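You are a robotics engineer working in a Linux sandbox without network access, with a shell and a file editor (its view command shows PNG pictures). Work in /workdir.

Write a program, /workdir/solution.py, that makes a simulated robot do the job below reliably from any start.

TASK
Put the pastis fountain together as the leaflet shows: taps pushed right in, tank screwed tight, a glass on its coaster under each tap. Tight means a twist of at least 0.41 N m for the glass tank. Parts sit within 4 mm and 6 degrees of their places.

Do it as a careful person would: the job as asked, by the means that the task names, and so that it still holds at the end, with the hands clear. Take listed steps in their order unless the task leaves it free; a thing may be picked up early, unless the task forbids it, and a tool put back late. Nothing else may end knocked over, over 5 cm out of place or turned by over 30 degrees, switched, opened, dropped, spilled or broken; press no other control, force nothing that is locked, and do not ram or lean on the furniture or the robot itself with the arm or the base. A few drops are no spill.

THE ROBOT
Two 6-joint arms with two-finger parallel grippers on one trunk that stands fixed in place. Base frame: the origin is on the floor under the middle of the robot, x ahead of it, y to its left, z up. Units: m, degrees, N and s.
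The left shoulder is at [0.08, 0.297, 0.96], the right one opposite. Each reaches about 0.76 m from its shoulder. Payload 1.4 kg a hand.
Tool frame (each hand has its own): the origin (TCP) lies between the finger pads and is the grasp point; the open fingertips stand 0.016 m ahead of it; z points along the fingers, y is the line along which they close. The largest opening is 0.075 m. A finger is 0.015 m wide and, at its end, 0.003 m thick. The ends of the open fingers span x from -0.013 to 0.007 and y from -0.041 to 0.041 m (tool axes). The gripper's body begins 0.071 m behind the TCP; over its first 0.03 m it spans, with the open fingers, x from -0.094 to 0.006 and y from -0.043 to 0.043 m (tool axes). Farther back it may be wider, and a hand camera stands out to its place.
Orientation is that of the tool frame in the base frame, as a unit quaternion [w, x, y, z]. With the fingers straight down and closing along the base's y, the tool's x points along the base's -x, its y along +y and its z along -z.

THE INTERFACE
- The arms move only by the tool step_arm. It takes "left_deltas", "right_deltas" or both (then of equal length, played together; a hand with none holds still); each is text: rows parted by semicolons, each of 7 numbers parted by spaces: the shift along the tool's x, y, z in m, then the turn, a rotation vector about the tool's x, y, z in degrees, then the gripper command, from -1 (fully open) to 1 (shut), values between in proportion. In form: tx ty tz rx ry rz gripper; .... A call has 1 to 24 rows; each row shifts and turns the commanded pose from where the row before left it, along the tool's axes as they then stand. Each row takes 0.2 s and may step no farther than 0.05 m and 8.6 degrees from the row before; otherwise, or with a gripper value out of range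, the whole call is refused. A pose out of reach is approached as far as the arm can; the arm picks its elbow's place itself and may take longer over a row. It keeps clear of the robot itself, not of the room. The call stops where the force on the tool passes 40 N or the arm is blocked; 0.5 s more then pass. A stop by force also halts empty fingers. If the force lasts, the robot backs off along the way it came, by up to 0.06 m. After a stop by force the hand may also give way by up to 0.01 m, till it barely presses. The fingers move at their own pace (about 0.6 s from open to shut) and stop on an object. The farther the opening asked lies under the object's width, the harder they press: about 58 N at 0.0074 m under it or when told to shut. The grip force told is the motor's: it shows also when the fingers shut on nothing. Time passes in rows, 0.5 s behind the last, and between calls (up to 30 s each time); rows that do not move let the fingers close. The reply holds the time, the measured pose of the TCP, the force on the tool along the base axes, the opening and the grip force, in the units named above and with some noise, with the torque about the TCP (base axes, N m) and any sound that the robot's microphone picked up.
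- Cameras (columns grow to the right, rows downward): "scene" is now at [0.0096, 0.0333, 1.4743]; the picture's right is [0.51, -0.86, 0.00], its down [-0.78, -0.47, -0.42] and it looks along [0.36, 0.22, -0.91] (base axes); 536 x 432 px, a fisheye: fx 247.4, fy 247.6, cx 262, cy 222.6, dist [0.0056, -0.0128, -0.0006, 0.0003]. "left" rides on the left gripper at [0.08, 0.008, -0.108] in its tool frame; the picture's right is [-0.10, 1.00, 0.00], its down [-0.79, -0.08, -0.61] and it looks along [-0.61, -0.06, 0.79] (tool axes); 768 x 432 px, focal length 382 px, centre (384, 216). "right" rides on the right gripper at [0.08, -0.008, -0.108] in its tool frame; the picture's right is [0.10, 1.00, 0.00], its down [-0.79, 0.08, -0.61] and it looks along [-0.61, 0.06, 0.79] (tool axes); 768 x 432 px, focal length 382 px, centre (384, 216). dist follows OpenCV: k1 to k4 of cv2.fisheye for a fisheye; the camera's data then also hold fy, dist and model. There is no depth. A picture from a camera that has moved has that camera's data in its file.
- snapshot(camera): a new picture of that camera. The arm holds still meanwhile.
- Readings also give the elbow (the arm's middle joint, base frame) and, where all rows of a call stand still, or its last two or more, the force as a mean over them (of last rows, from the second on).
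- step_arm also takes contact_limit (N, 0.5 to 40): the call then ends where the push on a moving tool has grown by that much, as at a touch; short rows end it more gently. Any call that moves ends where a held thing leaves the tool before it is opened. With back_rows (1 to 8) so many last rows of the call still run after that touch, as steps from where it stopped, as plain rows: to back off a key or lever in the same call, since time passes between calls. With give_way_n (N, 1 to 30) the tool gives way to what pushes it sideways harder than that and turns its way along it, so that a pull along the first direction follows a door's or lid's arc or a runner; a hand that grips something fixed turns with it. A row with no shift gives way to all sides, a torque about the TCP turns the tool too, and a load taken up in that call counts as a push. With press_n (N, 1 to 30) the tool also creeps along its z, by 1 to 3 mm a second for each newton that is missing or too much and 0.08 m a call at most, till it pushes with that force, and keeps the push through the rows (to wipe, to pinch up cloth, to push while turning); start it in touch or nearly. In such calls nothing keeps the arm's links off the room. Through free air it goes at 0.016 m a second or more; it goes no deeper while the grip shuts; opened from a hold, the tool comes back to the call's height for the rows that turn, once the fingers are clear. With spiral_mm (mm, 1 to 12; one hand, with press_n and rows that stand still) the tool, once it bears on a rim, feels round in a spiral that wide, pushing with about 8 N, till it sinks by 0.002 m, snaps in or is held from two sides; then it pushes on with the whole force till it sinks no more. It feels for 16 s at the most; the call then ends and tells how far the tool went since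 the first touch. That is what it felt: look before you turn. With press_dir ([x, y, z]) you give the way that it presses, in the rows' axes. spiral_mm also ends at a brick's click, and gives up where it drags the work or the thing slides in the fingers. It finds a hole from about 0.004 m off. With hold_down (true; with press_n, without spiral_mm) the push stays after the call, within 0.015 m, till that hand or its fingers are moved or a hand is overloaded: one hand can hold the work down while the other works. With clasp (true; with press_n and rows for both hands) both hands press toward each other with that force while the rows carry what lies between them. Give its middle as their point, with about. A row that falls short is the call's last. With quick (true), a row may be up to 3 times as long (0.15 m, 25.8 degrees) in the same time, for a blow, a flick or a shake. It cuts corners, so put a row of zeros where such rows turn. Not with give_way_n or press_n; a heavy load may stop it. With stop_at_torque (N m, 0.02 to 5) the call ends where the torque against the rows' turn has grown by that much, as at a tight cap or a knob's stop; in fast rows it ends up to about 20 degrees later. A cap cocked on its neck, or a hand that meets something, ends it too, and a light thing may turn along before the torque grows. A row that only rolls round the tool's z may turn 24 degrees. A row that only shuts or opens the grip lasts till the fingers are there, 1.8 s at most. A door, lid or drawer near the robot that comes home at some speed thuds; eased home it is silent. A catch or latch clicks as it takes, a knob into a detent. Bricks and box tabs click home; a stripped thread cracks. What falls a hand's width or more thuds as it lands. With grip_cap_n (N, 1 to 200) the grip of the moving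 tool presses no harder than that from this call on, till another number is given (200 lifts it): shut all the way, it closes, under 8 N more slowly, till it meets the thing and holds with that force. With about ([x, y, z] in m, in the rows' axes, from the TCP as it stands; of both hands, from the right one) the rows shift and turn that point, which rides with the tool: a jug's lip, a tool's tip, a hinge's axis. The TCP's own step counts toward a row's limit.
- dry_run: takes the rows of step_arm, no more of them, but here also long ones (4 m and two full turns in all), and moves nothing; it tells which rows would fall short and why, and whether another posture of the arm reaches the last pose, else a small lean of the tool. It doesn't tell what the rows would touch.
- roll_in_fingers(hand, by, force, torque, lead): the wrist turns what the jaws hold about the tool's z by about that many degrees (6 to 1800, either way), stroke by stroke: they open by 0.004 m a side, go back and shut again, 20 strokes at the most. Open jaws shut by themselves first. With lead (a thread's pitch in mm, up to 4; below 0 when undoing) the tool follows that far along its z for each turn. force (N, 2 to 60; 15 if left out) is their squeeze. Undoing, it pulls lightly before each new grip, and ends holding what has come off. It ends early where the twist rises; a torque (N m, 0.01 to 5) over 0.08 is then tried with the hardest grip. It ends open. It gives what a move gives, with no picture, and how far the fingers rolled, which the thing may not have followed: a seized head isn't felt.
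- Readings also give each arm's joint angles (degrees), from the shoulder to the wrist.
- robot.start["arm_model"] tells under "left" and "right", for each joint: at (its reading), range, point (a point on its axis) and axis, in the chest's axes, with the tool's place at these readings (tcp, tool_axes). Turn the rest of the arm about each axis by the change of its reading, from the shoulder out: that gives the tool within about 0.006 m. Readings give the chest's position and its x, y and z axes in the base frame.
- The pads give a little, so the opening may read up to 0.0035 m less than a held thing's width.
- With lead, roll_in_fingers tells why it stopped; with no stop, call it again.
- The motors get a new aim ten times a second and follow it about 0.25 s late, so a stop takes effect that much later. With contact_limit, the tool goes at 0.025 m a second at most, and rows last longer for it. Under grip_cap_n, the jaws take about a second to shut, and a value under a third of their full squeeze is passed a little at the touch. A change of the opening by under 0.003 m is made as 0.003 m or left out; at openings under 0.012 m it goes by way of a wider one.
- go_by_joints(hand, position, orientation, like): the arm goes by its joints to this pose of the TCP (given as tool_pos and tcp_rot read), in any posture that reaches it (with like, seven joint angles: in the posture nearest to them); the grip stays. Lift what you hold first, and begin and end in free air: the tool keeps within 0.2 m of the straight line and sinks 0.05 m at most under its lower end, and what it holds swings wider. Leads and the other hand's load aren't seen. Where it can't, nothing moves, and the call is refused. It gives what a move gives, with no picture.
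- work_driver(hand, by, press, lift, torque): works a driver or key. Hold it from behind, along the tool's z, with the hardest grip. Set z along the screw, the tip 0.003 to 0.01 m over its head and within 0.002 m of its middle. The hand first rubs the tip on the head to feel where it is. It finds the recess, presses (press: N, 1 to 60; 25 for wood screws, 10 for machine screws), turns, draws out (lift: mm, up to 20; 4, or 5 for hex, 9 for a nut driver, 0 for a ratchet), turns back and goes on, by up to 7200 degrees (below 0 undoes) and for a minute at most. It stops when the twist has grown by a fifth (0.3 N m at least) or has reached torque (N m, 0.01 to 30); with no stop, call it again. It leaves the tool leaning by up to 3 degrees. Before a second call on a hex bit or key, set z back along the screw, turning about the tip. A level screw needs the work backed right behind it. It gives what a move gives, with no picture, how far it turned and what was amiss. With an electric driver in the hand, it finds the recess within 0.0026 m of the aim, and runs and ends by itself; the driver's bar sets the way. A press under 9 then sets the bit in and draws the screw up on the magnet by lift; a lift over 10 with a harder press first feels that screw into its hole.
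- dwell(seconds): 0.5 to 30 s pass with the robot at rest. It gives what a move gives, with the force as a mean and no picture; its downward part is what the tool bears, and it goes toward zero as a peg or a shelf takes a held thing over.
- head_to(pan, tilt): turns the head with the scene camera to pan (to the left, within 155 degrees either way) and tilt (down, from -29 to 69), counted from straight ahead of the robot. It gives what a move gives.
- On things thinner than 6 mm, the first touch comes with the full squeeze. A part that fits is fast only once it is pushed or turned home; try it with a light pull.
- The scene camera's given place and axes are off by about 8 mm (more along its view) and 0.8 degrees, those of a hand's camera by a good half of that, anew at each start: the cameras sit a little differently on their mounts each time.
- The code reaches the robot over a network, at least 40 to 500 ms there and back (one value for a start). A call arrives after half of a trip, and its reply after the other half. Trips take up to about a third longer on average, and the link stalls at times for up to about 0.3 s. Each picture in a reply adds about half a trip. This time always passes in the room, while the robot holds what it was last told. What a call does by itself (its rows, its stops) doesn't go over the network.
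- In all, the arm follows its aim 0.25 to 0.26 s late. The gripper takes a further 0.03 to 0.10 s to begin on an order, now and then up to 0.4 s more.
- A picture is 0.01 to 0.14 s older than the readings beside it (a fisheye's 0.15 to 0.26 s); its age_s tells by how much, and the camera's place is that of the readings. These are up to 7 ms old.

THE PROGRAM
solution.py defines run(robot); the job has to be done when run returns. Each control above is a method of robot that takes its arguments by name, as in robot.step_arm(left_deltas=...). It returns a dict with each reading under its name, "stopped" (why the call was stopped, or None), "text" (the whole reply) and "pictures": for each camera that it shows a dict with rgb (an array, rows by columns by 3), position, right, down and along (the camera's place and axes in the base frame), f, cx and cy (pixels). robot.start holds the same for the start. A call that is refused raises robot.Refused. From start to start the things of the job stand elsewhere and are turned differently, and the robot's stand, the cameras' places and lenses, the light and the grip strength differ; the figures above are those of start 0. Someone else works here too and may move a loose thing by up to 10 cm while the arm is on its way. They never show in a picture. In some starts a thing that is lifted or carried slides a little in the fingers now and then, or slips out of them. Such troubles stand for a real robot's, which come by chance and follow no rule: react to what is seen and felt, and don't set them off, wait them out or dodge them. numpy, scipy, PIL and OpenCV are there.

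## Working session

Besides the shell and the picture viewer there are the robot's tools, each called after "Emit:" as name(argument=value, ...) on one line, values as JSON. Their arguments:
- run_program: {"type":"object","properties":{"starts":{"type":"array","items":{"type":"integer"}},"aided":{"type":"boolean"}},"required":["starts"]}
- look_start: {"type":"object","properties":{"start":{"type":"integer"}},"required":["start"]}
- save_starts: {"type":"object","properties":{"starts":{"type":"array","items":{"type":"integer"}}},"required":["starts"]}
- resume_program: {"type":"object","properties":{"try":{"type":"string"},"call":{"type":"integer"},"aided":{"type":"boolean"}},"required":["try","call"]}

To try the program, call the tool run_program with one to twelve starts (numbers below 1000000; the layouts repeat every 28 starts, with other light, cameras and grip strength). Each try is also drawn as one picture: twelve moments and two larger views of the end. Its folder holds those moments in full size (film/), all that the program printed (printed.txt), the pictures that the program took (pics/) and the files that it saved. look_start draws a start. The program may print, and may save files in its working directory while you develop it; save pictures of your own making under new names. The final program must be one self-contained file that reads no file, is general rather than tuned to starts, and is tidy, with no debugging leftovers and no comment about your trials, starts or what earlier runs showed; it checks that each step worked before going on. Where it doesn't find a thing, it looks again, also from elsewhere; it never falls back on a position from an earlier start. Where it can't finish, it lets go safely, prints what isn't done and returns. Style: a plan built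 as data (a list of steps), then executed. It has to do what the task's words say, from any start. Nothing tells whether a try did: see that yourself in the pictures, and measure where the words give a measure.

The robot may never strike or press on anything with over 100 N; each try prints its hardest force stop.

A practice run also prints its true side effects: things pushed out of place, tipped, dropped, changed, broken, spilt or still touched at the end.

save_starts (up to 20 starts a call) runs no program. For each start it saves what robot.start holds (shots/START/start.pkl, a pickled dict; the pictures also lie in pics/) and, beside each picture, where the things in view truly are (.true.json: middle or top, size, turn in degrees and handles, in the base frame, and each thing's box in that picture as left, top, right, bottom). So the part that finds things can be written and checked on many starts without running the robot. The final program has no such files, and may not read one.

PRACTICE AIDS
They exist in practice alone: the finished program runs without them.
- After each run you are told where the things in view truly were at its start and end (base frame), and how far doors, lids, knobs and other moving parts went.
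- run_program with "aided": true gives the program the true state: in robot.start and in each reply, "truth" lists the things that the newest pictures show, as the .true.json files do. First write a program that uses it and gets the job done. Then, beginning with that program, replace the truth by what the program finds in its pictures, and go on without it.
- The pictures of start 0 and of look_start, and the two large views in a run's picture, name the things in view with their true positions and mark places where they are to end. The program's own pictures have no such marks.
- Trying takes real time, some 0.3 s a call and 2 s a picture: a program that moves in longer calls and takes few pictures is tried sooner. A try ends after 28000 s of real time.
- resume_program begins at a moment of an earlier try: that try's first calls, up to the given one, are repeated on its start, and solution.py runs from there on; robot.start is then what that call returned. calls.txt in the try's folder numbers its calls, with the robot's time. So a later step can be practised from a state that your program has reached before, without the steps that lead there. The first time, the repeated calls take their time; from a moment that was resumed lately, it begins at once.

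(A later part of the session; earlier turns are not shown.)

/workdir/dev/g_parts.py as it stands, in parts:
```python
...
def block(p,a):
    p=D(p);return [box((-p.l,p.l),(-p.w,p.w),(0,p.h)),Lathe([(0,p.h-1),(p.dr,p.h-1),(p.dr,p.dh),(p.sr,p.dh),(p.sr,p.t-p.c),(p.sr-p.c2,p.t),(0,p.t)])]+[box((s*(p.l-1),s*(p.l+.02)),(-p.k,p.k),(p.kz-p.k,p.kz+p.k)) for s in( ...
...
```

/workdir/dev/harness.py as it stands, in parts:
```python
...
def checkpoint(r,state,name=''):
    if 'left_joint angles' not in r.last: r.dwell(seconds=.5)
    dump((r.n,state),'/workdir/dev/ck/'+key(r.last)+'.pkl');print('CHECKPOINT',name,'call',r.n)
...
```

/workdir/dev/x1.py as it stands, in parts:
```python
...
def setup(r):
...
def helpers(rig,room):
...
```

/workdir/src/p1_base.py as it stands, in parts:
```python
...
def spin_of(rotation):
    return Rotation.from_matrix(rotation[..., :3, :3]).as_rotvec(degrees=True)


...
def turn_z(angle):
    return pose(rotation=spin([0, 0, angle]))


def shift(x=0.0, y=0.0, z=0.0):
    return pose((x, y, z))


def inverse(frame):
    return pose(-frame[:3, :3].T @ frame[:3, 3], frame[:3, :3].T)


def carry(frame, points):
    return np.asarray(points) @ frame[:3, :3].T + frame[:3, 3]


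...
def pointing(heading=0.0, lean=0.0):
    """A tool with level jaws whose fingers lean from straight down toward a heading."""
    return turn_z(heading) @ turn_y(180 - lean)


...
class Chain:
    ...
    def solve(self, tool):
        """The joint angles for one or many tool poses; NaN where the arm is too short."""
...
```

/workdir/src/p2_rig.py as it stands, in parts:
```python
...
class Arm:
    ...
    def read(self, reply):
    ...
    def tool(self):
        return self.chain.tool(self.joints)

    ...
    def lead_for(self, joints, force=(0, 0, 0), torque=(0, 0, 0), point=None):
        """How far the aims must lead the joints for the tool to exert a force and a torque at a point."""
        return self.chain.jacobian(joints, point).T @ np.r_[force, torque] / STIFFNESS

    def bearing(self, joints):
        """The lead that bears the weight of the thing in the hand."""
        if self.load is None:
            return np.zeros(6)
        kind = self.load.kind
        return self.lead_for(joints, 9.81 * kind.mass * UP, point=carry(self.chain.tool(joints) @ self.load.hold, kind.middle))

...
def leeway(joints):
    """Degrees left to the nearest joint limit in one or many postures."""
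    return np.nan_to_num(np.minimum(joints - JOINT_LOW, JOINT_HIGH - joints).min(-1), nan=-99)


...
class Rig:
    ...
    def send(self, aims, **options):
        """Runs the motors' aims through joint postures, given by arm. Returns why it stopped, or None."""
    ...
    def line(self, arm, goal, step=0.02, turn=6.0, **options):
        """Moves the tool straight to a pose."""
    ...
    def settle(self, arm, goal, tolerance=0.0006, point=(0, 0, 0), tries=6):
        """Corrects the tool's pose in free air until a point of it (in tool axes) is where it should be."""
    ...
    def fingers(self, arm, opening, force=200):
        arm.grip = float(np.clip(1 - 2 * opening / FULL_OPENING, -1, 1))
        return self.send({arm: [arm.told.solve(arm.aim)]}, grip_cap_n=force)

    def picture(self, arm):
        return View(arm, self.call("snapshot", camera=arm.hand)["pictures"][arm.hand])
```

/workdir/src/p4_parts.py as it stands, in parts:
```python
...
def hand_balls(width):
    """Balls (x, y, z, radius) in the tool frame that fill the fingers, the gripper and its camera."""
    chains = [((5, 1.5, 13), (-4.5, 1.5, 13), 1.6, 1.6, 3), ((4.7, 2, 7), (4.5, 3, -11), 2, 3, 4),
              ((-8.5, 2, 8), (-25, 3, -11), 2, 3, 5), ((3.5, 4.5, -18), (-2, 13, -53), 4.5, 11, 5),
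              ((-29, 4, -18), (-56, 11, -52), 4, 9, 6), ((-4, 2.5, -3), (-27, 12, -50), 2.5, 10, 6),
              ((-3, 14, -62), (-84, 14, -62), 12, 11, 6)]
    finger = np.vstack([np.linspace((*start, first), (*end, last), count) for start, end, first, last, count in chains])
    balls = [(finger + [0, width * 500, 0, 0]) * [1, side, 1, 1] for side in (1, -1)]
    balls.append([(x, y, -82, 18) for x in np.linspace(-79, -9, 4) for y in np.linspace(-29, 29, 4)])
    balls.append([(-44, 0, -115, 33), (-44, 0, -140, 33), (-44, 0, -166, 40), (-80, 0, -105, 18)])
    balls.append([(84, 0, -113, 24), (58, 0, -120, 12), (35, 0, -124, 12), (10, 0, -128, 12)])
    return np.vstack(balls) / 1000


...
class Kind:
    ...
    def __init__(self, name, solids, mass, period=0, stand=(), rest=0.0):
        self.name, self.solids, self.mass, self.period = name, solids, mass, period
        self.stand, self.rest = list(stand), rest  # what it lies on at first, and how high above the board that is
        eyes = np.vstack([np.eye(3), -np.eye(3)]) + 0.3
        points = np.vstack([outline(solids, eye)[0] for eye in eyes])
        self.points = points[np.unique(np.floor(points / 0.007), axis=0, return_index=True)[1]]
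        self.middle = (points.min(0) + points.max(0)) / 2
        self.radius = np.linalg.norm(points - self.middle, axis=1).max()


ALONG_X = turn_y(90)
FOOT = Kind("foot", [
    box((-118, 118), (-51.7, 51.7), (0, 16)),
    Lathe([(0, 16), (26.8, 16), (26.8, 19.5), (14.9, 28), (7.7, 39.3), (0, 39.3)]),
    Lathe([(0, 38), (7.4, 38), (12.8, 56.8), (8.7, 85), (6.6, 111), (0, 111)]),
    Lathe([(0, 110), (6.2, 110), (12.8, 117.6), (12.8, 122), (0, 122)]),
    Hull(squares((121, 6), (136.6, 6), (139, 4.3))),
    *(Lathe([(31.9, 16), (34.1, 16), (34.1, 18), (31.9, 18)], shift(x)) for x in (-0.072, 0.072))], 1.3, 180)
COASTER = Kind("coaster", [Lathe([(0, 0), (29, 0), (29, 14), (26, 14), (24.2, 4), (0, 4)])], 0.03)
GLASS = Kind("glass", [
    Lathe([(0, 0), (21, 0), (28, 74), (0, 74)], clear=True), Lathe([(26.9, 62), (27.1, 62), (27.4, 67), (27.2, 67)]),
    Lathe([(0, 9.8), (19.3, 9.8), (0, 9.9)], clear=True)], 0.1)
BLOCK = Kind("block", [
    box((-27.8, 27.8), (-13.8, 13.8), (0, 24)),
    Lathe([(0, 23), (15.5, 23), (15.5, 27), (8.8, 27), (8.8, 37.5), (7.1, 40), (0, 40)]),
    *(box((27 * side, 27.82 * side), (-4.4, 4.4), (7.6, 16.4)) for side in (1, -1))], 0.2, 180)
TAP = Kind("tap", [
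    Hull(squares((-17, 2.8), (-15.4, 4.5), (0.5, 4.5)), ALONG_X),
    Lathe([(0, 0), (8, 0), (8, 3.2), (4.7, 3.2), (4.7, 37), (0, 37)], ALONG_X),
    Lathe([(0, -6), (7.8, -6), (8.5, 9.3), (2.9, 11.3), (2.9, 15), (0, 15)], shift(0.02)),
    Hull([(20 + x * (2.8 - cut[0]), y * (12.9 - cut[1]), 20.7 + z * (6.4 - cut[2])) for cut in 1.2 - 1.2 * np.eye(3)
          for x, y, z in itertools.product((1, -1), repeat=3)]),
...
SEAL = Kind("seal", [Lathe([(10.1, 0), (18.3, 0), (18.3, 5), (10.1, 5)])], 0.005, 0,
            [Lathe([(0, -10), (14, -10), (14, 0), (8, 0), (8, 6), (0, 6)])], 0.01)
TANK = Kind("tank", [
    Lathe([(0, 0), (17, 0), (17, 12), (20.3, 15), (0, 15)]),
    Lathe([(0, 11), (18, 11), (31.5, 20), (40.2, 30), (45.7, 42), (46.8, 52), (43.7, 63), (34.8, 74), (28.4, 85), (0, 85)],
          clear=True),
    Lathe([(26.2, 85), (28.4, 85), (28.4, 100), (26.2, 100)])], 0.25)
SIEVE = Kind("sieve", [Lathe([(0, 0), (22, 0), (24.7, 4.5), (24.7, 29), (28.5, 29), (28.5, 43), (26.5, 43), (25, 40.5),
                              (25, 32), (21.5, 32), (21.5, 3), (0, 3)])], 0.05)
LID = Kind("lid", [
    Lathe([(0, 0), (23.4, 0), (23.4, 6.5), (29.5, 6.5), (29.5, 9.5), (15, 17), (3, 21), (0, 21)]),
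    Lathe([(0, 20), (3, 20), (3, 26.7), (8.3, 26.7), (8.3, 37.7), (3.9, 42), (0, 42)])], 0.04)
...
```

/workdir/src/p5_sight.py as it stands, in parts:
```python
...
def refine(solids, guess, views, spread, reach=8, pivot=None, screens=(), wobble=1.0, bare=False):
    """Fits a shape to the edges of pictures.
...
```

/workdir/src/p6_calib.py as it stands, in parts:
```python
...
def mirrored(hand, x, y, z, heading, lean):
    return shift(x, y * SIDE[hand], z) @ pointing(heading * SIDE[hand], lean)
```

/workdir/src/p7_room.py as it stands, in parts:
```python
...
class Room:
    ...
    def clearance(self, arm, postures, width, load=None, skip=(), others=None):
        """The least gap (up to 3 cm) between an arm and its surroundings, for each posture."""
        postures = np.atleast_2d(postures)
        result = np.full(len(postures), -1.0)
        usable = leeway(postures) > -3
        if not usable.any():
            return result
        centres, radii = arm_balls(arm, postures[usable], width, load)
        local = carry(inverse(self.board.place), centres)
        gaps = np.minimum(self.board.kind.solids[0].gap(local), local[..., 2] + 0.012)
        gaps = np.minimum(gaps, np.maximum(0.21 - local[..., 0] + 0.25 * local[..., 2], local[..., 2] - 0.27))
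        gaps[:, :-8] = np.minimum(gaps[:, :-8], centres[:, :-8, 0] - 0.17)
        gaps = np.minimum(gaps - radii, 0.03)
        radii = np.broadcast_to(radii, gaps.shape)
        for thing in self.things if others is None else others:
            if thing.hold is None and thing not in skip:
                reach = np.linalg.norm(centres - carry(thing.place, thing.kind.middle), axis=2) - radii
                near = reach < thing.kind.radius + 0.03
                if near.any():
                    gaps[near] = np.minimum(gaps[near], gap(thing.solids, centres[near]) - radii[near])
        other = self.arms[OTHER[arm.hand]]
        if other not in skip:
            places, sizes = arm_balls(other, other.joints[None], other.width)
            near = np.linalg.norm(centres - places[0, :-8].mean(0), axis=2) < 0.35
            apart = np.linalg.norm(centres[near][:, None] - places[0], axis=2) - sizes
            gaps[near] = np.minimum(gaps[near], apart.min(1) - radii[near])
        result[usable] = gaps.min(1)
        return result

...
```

```bash
cd /workdir && tail -n +14 runs/010_start23/printed.txt | sed 's/  */ /g'
```

```text
CHECKPOINT survey call 51
board z 0.7406755530922697 foot z 0.7426467275558927
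60 settled p [ 0.49 -0.14 0.2 -0.03 -0.34 0.01] lag [ 0.2 0.31 0.03 0.35 -0.07 0.09] F [-0.2 -0.1 0.8] T [0. 0.01 0.02] w 0.0 43N 
61 down1 p [ 2.03 -0.5 22.69 -0.01 -0.44 -0.04] lag [ 0.14 0.84 -0.43 -0.31 -0.11 0.07] F [-2.1 0.8 1.2] T [-0.01 0.03 -0.04] w 0.0 44N 
62 down2 p [-0.85 0.47 18.44 -0.16 0.03 0.15] lag [ 0.05 0.83 0.3 -0.32 -0.27 0.06] F [-2.6 -0.2 2.3] T [ 0.04 -0.05 -0.01] w 0.0 44N 
63 down3 p [-0.56 -0.97 18.27 0.12 0.02 -0.19] lag [ 0.14 1.1 -0.57 -0.89 0.25 0.03] F [-5. 1.4 2.7] T [-0.04 -0.01 -0.02] w 0.0 44N 
64 down4 p [-0.75 -0.14 18.06 -0.06 0.11 0.02] lag [-0.08 1.47 0.64 -1.39 -0.36 0.01] F [-0.3 0.6 5. ] T [0.04 0.01 0.01] w 0.0 44N 
65 down5 p [-0.5 1.15 18.21 0.05 0.04 0.06] lag [ 0.06 1.93 0.67 -1.83 0.32 0.1 ] F [0.3 0.4 6.8] T [ 0. 0.03 -0.02] w 0.0 44N 
66 down6 p [-0.66 -0.98 18.13 0.05 0.13 -0.16] lag [ 0.18 2.24 0.9 -2.44 -0.47 0.5 ] F [0.8 0.3 8.3] T [-0.02 0.02 0.01] w 0.0 44N 
67 down7 p [-0.82 -0.29 17.78 -0.02 0.24 -0.03] lag [-0.12 2.56 1. -2.97 -0.39 0.49] F [-3.7 0.8 10.1] T [ 0.01 -0.03 -0.06] w 0.0 44N 
68 F5 p [-0.75 -0.36 18.14 0.06 0.21 -0.07] lag [ 0.09 1.27 0.58 -1.26 0.05 0.13] F [-2.1 0.1 5.5] T [-0.02 -0.05 0.01] w 0.0 44N 
69 F10 p [-0.81 -0.09 17.86 0.08 0.23 -0.04] lag [ 0.17 2.42 1.1 -2.44 0.27 0.15] F [-1.5 -0.3 9.6] T [ 0. -0.02 -0.01] w 0.0 44N 
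70 F15 p [-1.04 0.03 17.68 0.16 0.23 -0.06] lag [ 0.11 3.68 1.62 -3.72 0.35 0.14] F [ 1.7 0.4 16. ] T [-0.02 0.02 -0.04] w 0.0 44N 
71 F20 p [-1.11 0.14 17.4 0.26 0.27 -0.08] lag [ 0.11 4.83 2.27 -5.07 0.48 0.15] F [-0.1 0.5 19.9] T [ 0.03 -0.04 -0.01] w 0.0 44N 
77 settled p [ 0.38 0.18 0.13 0.04 -0.09 -0.07] lag [ 0.14 -0.2 0.1 0.31 0.18 0.5 ] F [ 0.8 -0.7 -0.3] T [ 0. 0.04 -0.01] w 0.0 44N 
78 down1 p [-1.12 0.38 20.21 -0.05 -0.01 0.1 ] lag [ 0.18 0.53 0.25 -0.06 0.19 0.51] F [ 0.8 -0.4 2. ] T [0.02 0.04 0.01] w 0.0 44N 
79 down2 p [ 2.95 -1.84 19.21 0.01 -0.51 -0.41] lag [ 0.12 0.46 -0.29 -0.11 0.22 0.04] F [ 0.6 -0.1 0. ] T [-0.02 0.07 0.01] w 0.0 44N 
80 down3 p [ 2.91 0.42 18.06 -0.05 -0.79 0.24] lag [-0.03 0.95 0.55 -0.02 0.06 0.5 ] F [-2.8 0. 6.6] T [-0.01 0.01 0. ] w 0.0 44N 
81 down4 p [ 3.36 -1.44 18.09 -0.11 -1.1 -0.14] lag [ 0.16 1.58 0.43 -0.22 -0.5 -0.15] F [-2.2 1.3 6.6] T [ 0.02 0.05 -0.01] w 0.0 43N 
82 down5 p [ 6.38 -0.58 18.22 -0.22 -1.47 -0.03] lag [-0.03 1.97 -0.35 -0.58 -0.38 -0.04] F [-5.8 1. 6.7] T [ 0.01 -0.03 0.02] w 0.0 44N 
83 down6 p [ 7.87 -2.05 17.69 -0.28 -2.45 -0.2 ] lag [ 0.17 2.38 0.28 0.53 -0.48 0.71] F [-2.9 0.8 10.6] T [ 0.01 0.05 -0.02] w 0.0 44N 
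84 down7 p [ 9.63 -1.11 17.7 -0.38 -2.7 0.08] lag [-0.07 2.89 -0.71 0.98 -0.51 0.61] F [-5.4 1. 12.5] T [ 0.08 -0.01 -0.02] w 0.0 43N 
85 F5 p [ 9.54 -1.3 17.77 -0.37 -2.56 0.05] lag [ 0.08 1.21 0.94 2.9 -0.24 0.2 ] F [ 0.4 -0.8 6.1] T [ 0.04 0.04 -0.02] w 0.0 44N 
86 F10 p [ 8.69 -0.58 17.4 -0.28 -2.34 0.05] lag [ 0.19 2.48 1.61 6.11 -0.48 0.29] F [0.8 0.6 8.1] T [ 0.02 -0.04 -0.02] w 0.0 44N 
87 F15 p [ 6.47 -1.5 16.36 -0.21 -1.96 -0.04] lag [-0.11 3.71 2.32 9.14 -0.82 0.09] F [ 1.1 0.1 13.8] T [ 0.06 -0.08 -0.04] w 0.0 44N 
88 F20 p [ 3.16 -0.71 14.33 -0.1 -1.42 -0.02] lag [ 0.13 4.86 2.9 12.24 -1.01 0.2 ] F [-1.1 1. 19.8] T [-0.04 -0.15 -0.04] w 0.0 44N 
leeway 20.960268367893576
98 at peg p [-0.89 -0.33 -1.79 0.15 0.32 -0.02] lag [ 0.15 -0.42 0.93 -0.1 0.28 0.24] F [ 6.4 -4.4 0.8] T [ 0.03 0.03 -0.05] w 40.0 0N 
99 shut p [-1.18 -0.63 -2.35 0.12 0.46 -0.06] lag [ 0.14 -0.55 1.07 -0.2 0.38 0.24] F [-0.2 2.2 -0.8] T [-0.25 -0.02 -0.02] w 25.5 57N 
CHECKPOINT peg call 99
100 lift1 p [ 0.33 1.38 -1.8 0.09 0.38 0.21] lag [ 0.09 -1.34 -0.5 0.81 0.56 -0.29] F [-1.1 0.1 -2.7] T [ 0.06 -0.05 0.06] w 25.5 57N 
101 lift2 p [-0.98 -0.78 -1.35 0.2 0.52 -0.07] lag [ 0.25 -1.48 -1.26 1.53 0.55 -0.29] F [ 4.8 -2.9 -3.3] T [-0.29 -0.03 -0.09] w 25.5 57N 
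102 lift3 p [ 0.28 0.77 -0.94 0.39 0.88 0.15] lag [ 0.04 -2.16 -0.97 1.52 0.58 -0.29] F [ 2.6 -0.6 -7.6] T [-0.08 -0.04 0.1 ] w 25.5 57N 
103 lift4 p [-0.76 -0.94 -1.23 0.65 1.3 -0.06] lag [ 0.26 -2.84 -0.81 1.55 0.58 -0.3 ] F [ -7.5 5.9 -11. ] T [-0.23 -0.12 -0.07] w 25.5 57N 
104 lift5 p [ 0.4 0.18 -0.81 0.95 1.79 0.21] lag [-0.01 -4.08 0.59 0.79 0.56 -0.4 ] F [ -5. 3.3 -11. ] T [-0.2 -0.09 -0.03] w 25.5 57N 
105 lift6 p [-0.74 -0.86 -0.16 1.06 1.99 0.04] lag [ 0.27 -3.83 -0.87 1.77 0.58 -0.39] F [ 4.1 -2.6 -8.5] T [-0.17 0.02 -0.02] w 25.5 57N 
106 lift7 p [-0.37 0.36 0.02 1.09 2.19 0.18] lag [-0.01 -3.29 -3.02 3.19 0.66 -0.39] F [ 5. -3.2 -9.6] T [-0.19 -0.03 -0.02] w 25.5 57N 
 truth foot [0.501, 0.025, 0.812] -90.0 0
108 moved p [-18.7 -10.73 -35.55 0.4 5.17 -1.94] lag [-1.57 -4.27 -0.66 0.67 1.7 -0.36] F [ 4.4 -6.7 -8.5] T [ 0.19 -0.05 -0.1 ] w 25.2 57N 
 truth foot [0.452, 0.07, 0.811] -124.0 0
110 down p [-18.73 -10.49 -1.69 -0.96 3.05 -1.74] lag [-1.45 -0.56 0.62 -2.66 2.7 -0.56] F [ 1.7 -5.5 2.7] T [ 0.02 0.05 -0.11] w 25.2 57N 
 truth foot [0.452, 0.07, 0.811] -124.0 0
```

```bash
cd /workdir
python - <<'E'
s=open('/workdir/src/p4_parts.py').read()
s=s.replace("chains = [((5, 1.5, 13), (-4.5, 1.5, 13), 1.6, 1.6, 3), ((4.7, 2, 7)","chains = [((4.7, 1.5, 14.4), (-4.3, 1.5, 14.4), 1.6, 1.6, 3), ((4.7, 2, 8)")
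s+='''

class Grip:
    """A way to hold a part. The jaws close along the part's y axis turned by a heading, round a point on its x axis.

    Lengths are in mm: floor is how low on the part the fingertips go, depth where on the pads the part's upright
    axis crosses them. force is the squeeze in N.
    """

    def __init__(self, width, floor, depth, force, heading=0, x=0, leans=(0, 10, 20, 30, 38, 45, 52), penalty=0.0):
        self.width, self.force, self.leans, self.penalty = width / 1000, force, np.array(leans), penalty
        self.opening = min(self.width + 0.02, FULL_OPENING)
        self.pad = shift(z=depth / 1000)
        heights = floor + (16 - depth) * np.cos(np.radians(leans)) + 5.5 * np.sin(np.radians(leans))
        self.tools = np.array([shift(x / 1000, 0, height / 1000) @ pointing(heading, lean) @ inverse(self.pad)
                               for height, lean in zip(heights, leans)])


GRIPS = {
    FOOT: [Grip(12, 124.5, 9, 200, heading) for heading in (0, 90)],
    COASTER: [Grip(58, 5, 11, 20)],
    GLASS: [Grip(55, 52, 3, 18)],
    BLOCK: [Grip(56, 6, 7, 40, 90), Grip(28, 6, 7, 40, 0, -19, penalty=1.5)],
    TAP: [Grip(5.6, 13, 10, 200, heading, 20) for heading in (90, -90)],
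    SEAL: [Grip(37, -1.5, 13, 4)],
    TANK: [Grip(57, 87, 10, 30)],
    SIEVE: [Grip(57, 31.5, 10, 20)],
    LID: [Grip(16.6, 26, 9, 25)],
}
'''
s=s.replace('''        self.radius = np.linalg.norm(points - self.middle, axis=1).max()
''','''        self.radius = np.linalg.norm(points - self.middle, axis=1).max()
        self.turns = np.array([turn_z(angle) for angle in range(0, 360, period or 15)])
''')
s=s.replace("for x in (-0.072, 0.072))], 1.3, 180)","for x in (-0.072, 0.072))], 1.15, 180)")
open('/workdir/src/p4_parts.py','w').write(s)
s=open('/workdir/src/p7_room.py').read()
s=s.replace('''        result[usable] = gaps.min(1)
''','''        tips = np.flatnonzero(hand_balls(round(width, 3))[:, 2] > -0.01)
        gaps[:, tips] *= 3
        result[usable] = gaps.min(1)
''').replace('''(up to 3 cm) between an arm and its surroundings, for each posture."""''','''(up to 3 cm) between an arm and its surroundings, by posture; the tips' gap counts threefold."""''')
open('/workdir/src/p7_room.py','w').write(s)
E
cat > src/p8_job.py <<'E'


# ---------------------------------------------------------------- taking and placing

def hold_costs(room, arm, tools, grip, rise, skip=()):
    """How awkward it is to stand at tool poses, to come there along the fingers and to rise from there."""
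    shape, tools = tools.shape[:-2], tools.reshape(-1, 4, 4)
    postures = arm.chain.solve(np.array([tools, tools @ shift(z=-0.03), shift(z=rise) @ tools]))
    free = leeway(postures).min(0)
    room_left = np.full(len(tools), -1.0)
    usable = free > 2
    if usable.any():
        room_left[usable] = room.clearance(arm, postures[:, usable].reshape(-1, 6), grip.opening, skip=skip).reshape(3, -1).min(0)
    costs = 0.008 / np.maximum(room_left, 1e-4) + 8 / np.maximum(free, 1) + (postures[0, :, 4] - 90) ** 2 / 50 ** 2 + (postures[0, :, 5] / 110) ** 2
    return np.where(room_left > 0.002, costs, np.inf).reshape(shape)


def best_hold(room, thing, seat, rise, hands=HANDS):
    """The cheapest way to take a thing and to put it on a seat: cost, arm, grip and the tool in the thing's frame."""
    options = []
    turns = thing.kind.turns[:, None]
    for arm in (room.arms[hand] for hand in hands):
        other = room.arms[OTHER[arm.hand]]
        for grip in GRIPS[thing.kind]:
            taking = hold_costs(room, arm, thing.place @ turns @ grip.tools, grip, 0.03, [other])
            putting = hold_costs(room, arm, seat @ turns @ grip.tools, grip, rise, [thing, other])
            costs = taking.min(0) + putting.min(0) + grip.penalty + ((grip.leans - 22) / 25) ** 2
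            lean = np.argmin(costs)
            options.append((costs[lean], arm, grip, turns[np.argmin(taking[:, lean]), 0] @ grip.tools[lean]))
    return min(options, key=lambda option: option[0])
E
cat >> dev/x1.py <<'E'
def skills(rig,room):
    go,err,show,get,tru=helpers(rig,room);r=rig.robot;IM=[]
    def pic(a):
        v=rig.picture(a);v.index=r.n;return v
    def refit(t,v,spread=(.003,.003,.0015,1,1,2),screens=(),reach=12):
        f=refine(t.shape,t.place,[v],spread,reach,screens=screens);print('  refit',t.kind.name,'%.2f'%f.support,f.points,(f.place-t.place)[:3,3]*1000,spin_of(f.place@inverse(t.place)),'sd',np.sqrt(np.diag(f.covariance))*[1e3,1e3,1e3,1,1,1]);t.place=f.place
    def rehold(a,v,g):
        t=a.load;f=refine(t.kind.solids,v.tool@t.hold,[v],[.0015,.0004,.0015,1.5,4,2],10,pivot=v.tool@g.pad);h=inverse(v.tool)@f.place
        print('  rehold',t.kind.name,'%.2f'%f.support,f.points,(h-t.hold)[:3,3]*1000,spin_of(h@inverse(t.hold)),'sd',np.sqrt(np.diag(f.covariance))*[1e3,1e3,1e3,1,1,1]);t.hold=h;t.place=f.place
    def take(a,t,g,H,lift=.03):
        rig.fingers(a,g.opening);go(a,t.place@H@shift(z=-.04));refit(t,pic(a));G=t.place@H
        rig.line(a,G);rig.settle(a,G,.0008);show(a,'at grip',G);rig.fingers(a,0,g.force);show(a,'shut',G)
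        t.hold=inverse(a.tool)@t.place;a.load=t
        if t.on_stand: t.on_stand=False
        rig.line(a,shift(z=lift)@G,.012);show(a,'lifted',shift(z=lift)@G);rehold(a,pic(a),g)
    def drop(a,g,back=.03):
        t=a.load;t.place=a.tool@t.hold;t.hold=None;a.load=None;rig.send({a:[a.joints+a.sag]});rig.fingers(a,g.opening);rig.line(a,a.tool@shift(z=-back))
    def push(a,F,point=None,rows=3):
        q=a.joints.copy();lag=a.lag;want=a.sag+a.bearing(q)+a.lead_for(q,F,point=point);rig.send({a:[q+lag+(want-lag)*(i+1)/rows for i in range(rows)]})
    def park(a): go(a,mirrored(a.hand,*PARKED))
    return pic,refit,rehold,take,drop,push,park
E
cat > solution.py <<'E'
import sys;sys.path.insert(0,'/workdir/dev')
from x1 import *
@wrapped
def run(r):
    rig,room=setup(r);go,err,show,get,tru=helpers(rig,room);pic,refit,rehold,take,drop,push,park=skills(rig,room)
    room.board.place[2,3]=.7425
    foot=get(FOOT);block=get(BLOCK);seat=shift(z=.122)
    c,a,g,H=best_hold(room,block,foot.place@seat,.035,['left']);print(c,g.width,H)
    take(a,block,g,H);tru(BLOCK)
    def goal(h):
        T=foot.place@shift(z=h)@seat@BLOCK.turns@inverse(block.hold);return T[np.argmax(leeway(a.chain.solve(T)))]
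    go(a,goal(.032));v=pic(a);rehold(a,v,g);refit(foot,v,(.002,.002,.0015,.6,.6,1),block.solids)
    pt=block.hold[:3,3]
    rig.line(a,goal(.021));rig.settle(a,goal(.021),point=pt);v=pic(a);rehold(a,v,g);refit(foot,v,(.001,.001,.001,.4,.4,1),block.solids);tru(BLOCK)
    rig.settle(a,goal(.0185),.0005,point=pt);show(a,'over',goal(0));checkpoint(r,(rig,room,g),'over peg')
    for h in (.010,.003,-.003):
        rig.line(a,goal(h),free=False);show(a,'down',goal(0))
    for F in (4,7,10,14,20,26):
        push(a,-F*UP,a.tool@block.hold[:,3] [:] [:4] if False else carry(a.tool,pt));show(a,'F%d'%F,goal(0))
    push(a,0*UP);show(a,'F0',goal(0));v=pic(a);rehold(a,v,g);tru(BLOCK);print(rig.reply['text'][:300])
    checkpoint(r,(rig,room,g),'pressed')
    for F in (3,6,9,12,14):
        push(a,F*UP,carry(a.tool,pt));show(a,'pull%d'%F,goal(0))
        if err(a,goal(0))[2]>7: break
    pic(a);tru(BLOCK);tru(FOOT)
E
tail -3 runs/010_start23/calls.txt; sed -n 50,53p runs/010_start23/calls.txt
```

```text
111 157.9 s step_arm
112 159.1 s step_arm
113 159.2 s snapshot
50 70.5 s snapshot
51 73.7 s step_arm
52 87.3 s step_arm
53 91.0 s step_arm
```

Emit:
resume_program(try="010_start23", call=51, aided=true)

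```text
start 23: the program ran to its end; ended at 116 s after 40 calls; force stops 0; side effects: fountain block is still touched; picture: runs/011_start23/film.png
truly, at the start (base frame, m): fountain foot middle [0.502, 0.025, 0.811], turned -90.0 degrees; blue coaster middle [0.38, 0.102, 0.749], turned -75.0 degrees; blue coaster middle [0.345, -0.056, 0.747], turned 171.0 degrees; pastis glass middle [0.544, 0.202, 0.779], turned 41.0 degrees; pastis glass middle [0.502, -0.157, 0.779], turned -90.0 degrees; tap block middle [0.462, 0.462, 0.762], turned -78.0 degrees; little tap middle [0.402, -0.26, 0.771], turned -90.0 degrees; little tap middle [0.482, -0.26, 0.771], turned -90.0 degrees; rubber seal middle [0.402, 0.385, 0.754], turned -90.0 degrees; ice sieve middle [0.542, -0.383, 0.763], turned -36.0 degrees; fountain lid middle [0.425, -0.178, 0.763], turned 73.0 degrees; glass tank middle [0.507, 0.335, 0.792], turned -90.0 degrees; yellow parts board middle [0.517, 0.025, 0.749], turned -90.0 degrees
truly, at the end (base frame, m): fountain foot middle [0.502, 0.025, 0.811], turned -90.0 degrees; blue coaster middle [0.38, 0.102, 0.749], turned -75.0 degrees; blue coaster middle [0.345, -0.056, 0.747], turned 170.0 degrees; pastis glass middle [0.544, 0.202, 0.779], turned 41.0 degrees; pastis glass middle [0.502, -0.157, 0.779], turned -90.0 degrees; tap block middle [0.502, 0.025, 0.893], turned -90.0 degrees; little tap middle [0.402, -0.26, 0.771], turned -90.0 degrees; little tap middle [0.482, -0.26, 0.771], turned -90.0 degrees; ice sieve middle [0.542, -0.383, 0.763], turned -36.0 degrees; fountain lid middle [0.425, -0.178, 0.763], turned 73.0 degrees; yellow parts board middle [0.517, 0.025, 0.749], turned -90.0 degrees; pastis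 fountain leaflet middle [0.823, -0.028, 0.863], turned -94.0 degrees
5 0.6  0.29 0.46]
  refit foot 0.71 327 [ 0.29 -1.63  1.38] [-0.19 -0.26 -0.13] sd [0.23 0.43 0.49 0.08 0.1  0.12]
  rehold block 0.59 241 [-0.02 -0.    0.07] [-0.04  0.03 -0.03] sd [0.18 0.1  0.26 0.6  0.29 0.46]
  refit foot 0.66 348 [ 0.49 -0.22  0.7 ] [-0.01 -0.14  0.01] sd [0.16 0.35 0.39 0.08 0.08 0.1 ]
   truth block [0.5, 0.026, 0.904] -90.0 0
76 over p [-0.13 -0.05 19.62  0.07  0.17  0.02] lag [ 0.21 -0.56 -0.05 -1.61  0.46  0.01] F [ 0.5  0.4 -2.2] T [ 0.02  0.04 -0.03] w 56.0 34N  
CHECKPOINT over peg call 76
77 down p [ 0.75  0.5   9.4   0.03 -0.23 -0.14] lag [ 0.26 -1.33 -0.49 -1.06  0.4  -0.07] F [ 7.9 -5.  -1.2] T [0.03 0.06 0.08] w 56.0 35N  
78 down p [ 0.14 -0.51  5.2  -0.06 -0.22  0.12] lag [ 0.37 -0.07  0.12 -1.76 -0.14  0.29] F [ 1.2  0.4 -0.1] T [ 0.01  0.06 -0.02] w 56.0 35N  
79 down p [ 0.74  0.41 -0.87  0.02 -0.24  0.05] lag [ 0.04 -0.06  0.08 -1.69 -0.14 -0.27] F [-3.   1.6  0.2] T [0.08 0.06 0.03] w 56.0 34N  
80 F4 p [-0.04  0.07 -0.91  0.07 -0.19 -0.03] lag [ 0.15  0.67  0.19  0.4  -0.17  0.06] F [-1.3  0.4  0.6] T [0.04 0.01 0.01] w 56.0 35N  
81 F7 p [-0.44  0.08 -1.22  0.14 -0.14 -0.15] lag [ 0.2   1.72  0.89  1.63 -0.59  0.16] F [ 2.3 -0.3  6.6] T [-0.06  0.07  0.01] w 56.0 34N  
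82 F10 p [-0.68  0.3  -2.11  0.19 -0.06 -0.14] lag [ 0.23  2.75  1.56  2.84 -1.04  0.07] F [0.1 0.8 6.6] T [-0.04  0.09  0.  ] w 56.0 35N  
83 F14 p [-1.2   0.42 -2.63  0.24  0.01 -0.16] lag [ 0.21  4.28  2.41  4.39 -1.62  0.08] F [-0.4  1.3 11.4] T [-0.08  0.05  0.  ] w 56.0 34N  
84 F20 p [-2.54  1.79 -4.78  0.48  0.27 -0.22] lag [ 0.26  6.5   3.37  6.83 -2.51  0.2 ] F [-3.   2.6 16.5] T [-0.24 -0.33 -0.06] w 55.7 34N  
85 F26 p [-4.58  3.35 -7.51  0.82  0.76 -0.21] lag [ 0.24  8.52  4.86  8.68 -3.4   0.15] F [-0.2  0.9 22.8] T [-0.27 -0.31 -0.04] w 56.0 35N  
86 F0 p [ 0.31  0.38 -1.42  0.12 -0.84 -0.04] lag [ 0.14 -0.37 -0.52  0.01  0.02 -0.05] F [-3.4  2.7 -1.2] T [-0.11 -0.06 -0.02] w 56.0 35N  
  rehold block 0.57 238 [ 0.1   0.05 -0.62] [-0.12  1.4  -0.02] sd [0.18 0.1  0.26 0.59 0.29 0.45]
   truth block [0.502, 0.025, 0.884] -90.0 0
taken
CHECKPOINT pressed call 88
89 pull3 p [ 0.93 -0.53  0.34  0.08  0.18  0.01] lag [ 0.14 -1.73 -1.53 -2.04  0.78  0.05] F [-3.1  2.2 -4.3] T [ 0.   -0.03  0.  ] w 56.0 34N  
90 pull6 p [ 1.12 -1.    8.45 -0.2  -0.48 -0.19] lag [ 0.16 -2.1  -2.   -3.92  1.27  0.24] F [-5.   2.9 -5. ] T [-0.08  0.04 -0.01] w 56.0 34N  
   truth block [0.502, 0.025, 0.892] -90.0 1
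   truth foot [0.502, 0.025, 0.811] -90.0 0
```

```bash
cd /workdir && ls runs | tail -2 && cat $(ls -d runs/* | tail -1)/printed.txt | sed 's/  */ /g' | head -32
```

```text
010_start23
011_start23
1.8062089801405163 0.056 [[-0. -1. 0. -0. ]
 [-0.87 0. 0.5 -0. ]
 [-0.5 0. -0.87 0.02]
 [ 0. 0. 0. 1. ]]
 refit block 0.57 262 [ 2.16 -0.13 -0.47] [ 0.53 0.26 -0.19] sd [0.19 0.38 0.26 0.35 0.39 0.6 ]
57 at grip p [-0.6 -0.44 0.06 0.02 -0.13 0.02] lag [ 0.14 0.25 -0.32 -0.23 0.25 0.07] F [ 1.1 1.1 -1. ] T [-0.01 0.06 0.04] w 75.1 0N 
58 shut p [-0.79 -0.02 -0.17 0.24 -0.01 0.11] lag [ 0.1 0.21 -0.3 -0.23 -0.03 0.07] F [-0.7 -0.5 -0.8] T [-0.07 0.02 0. ] w 56.0 35N 
59 lifted p [-2.07 0.44 -3.78 -0.03 0.29 0.11] lag [ 0.06 -1.58 -1.18 -0.24 -0.42 -0.14] F [ 0.2 0.4 -4.5] T [-0.01 -0.03 0.02] w 56.0 34N 
 rehold block 0.60 240 [-0.61 -0.01 -0.3 ] [ 0.16 -0.84 0.04] sd [0.17 0.1 0.25 0.61 0.29 0.47]
 truth block [0.461, 0.461, 0.788] -78.0 1
 rehold block 0.60 241 [-0.15 -0.06 0.3 ] [0.11 0.15 0.07] sd [0.17 0.1 0.25 0.6 0.29 0.46]
 refit foot 0.71 327 [ 0.29 -1.63 1.38] [-0.19 -0.26 -0.13] sd [0.23 0.43 0.49 0.08 0.1 0.12]
 rehold block 0.59 241 [-0.02 -0. 0.07] [-0.04 0.03 -0.03] sd [0.18 0.1 0.26 0.6 0.29 0.46]
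 refit foot 0.66 348 [ 0.49 -0.22 0.7 ] [-0.01 -0.14 0.01] sd [0.16 0.35 0.39 0.08 0.08 0.1 ]
 truth block [0.5, 0.026, 0.904] -90.0 0
76 over p [-0.13 -0.05 19.62 0.07 0.17 0.02] lag [ 0.21 -0.56 -0.05 -1.61 0.46 0.01] F [ 0.5 0.4 -2.2] T [ 0.02 0.04 -0.03] w 56.0 34N 
CHECKPOINT over peg call 76
77 down p [ 0.75 0.5 9.4 0.03 -0.23 -0.14] lag [ 0.26 -1.33 -0.49 -1.06 0.4 -0.07] F [ 7.9 -5. -1.2] T [0.03 0.06 0.08] w 56.0 35N 
78 down p [ 0.14 -0.51 5.2 -0.06 -0.22 0.12] lag [ 0.37 -0.07 0.12 -1.76 -0.14 0.29] F [ 1.2 0.4 -0.1] T [ 0.01 0.06 -0.02] w 56.0 35N 
79 down p [ 0.74 0.41 -0.87 0.02 -0.24 0.05] lag [ 0.04 -0.06 0.08 -1.69 -0.14 -0.27] F [-3. 1.6 0.2] T [0.08 0.06 0.03] w 56.0 34N 
80 F4 p [-0.04 0.07 -0.91 0.07 -0.19 -0.03] lag [ 0.15 0.67 0.19 0.4 -0.17 0.06] F [-1.3 0.4 0.6] T [0.04 0.01 0.01] w 56.0 35N 
81 F7 p [-0.44 0.08 -1.22 0.14 -0.14 -0.15] lag [ 0.2 1.72 0.89 1.63 -0.59 0.16] F [ 2.3 -0.3 6.6] T [-0.06 0.07 0.01] w 56.0 34N 
82 F10 p [-0.68 0.3 -2.11 0.19 -0.06 -0.14] lag [ 0.23 2.75 1.56 2.84 -1.04 0.07] F [0.1 0.8 6.6] T [-0.04 0.09 0. ] w 56.0 35N 
83 F14 p [-1.2 0.42 -2.63 0.24 0.01 -0.16] lag [ 0.21 4.28 2.41 4.39 -1.62 0.08] F [-0.4 1.3 11.4] T [-0.08 0.05 0. ] w 56.0 34N 
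84 F20 p [-2.54 1.79 -4.78 0.48 0.27 -0.22] lag [ 0.26 6.5 3.37 6.83 -2.51 0.2 ] F [-3. 2.6 16.5] T [-0.24 -0.33 -0.06] w 55.7 34N 
85 F26 p [-4.58 3.35 -7.51 0.82 0.76 -0.21] lag [ 0.24 8.52 4.86 8.68 -3.4 0.15] F [-0.2 0.9 22.8] T [-0.27 -0.31 -0.04] w 56.0 35N 
86 F0 p [ 0.31 0.38 -1.42 0.12 -0.84 -0.04] lag [ 0.14 -0.37 -0.52 0.01 0.02 -0.05] F [-3.4 2.7 -1.2] T [-0.11 -0.06 -0.02] w 56.0 35N 
 rehold block 0.57 238 [ 0.1 0.05 -0.62] [-0.12 1.4 -0.02] sd [0.18 0.1 0.26 0.59 0.29 0.45]
 truth block [0.502, 0.025, 0.884] -90.0 0
taken
CHECKPOINT pressed call 88
89 pull3 p [ 0.93 -0.53 0.34 0.08 0.18 0.01] lag [ 0.14 -1.73 -1.53 -2.04 0.78 0.05] F [-3.1 2.2 -4.3] T [ 0. -0.03 0. ] w 56.0 34N 
```

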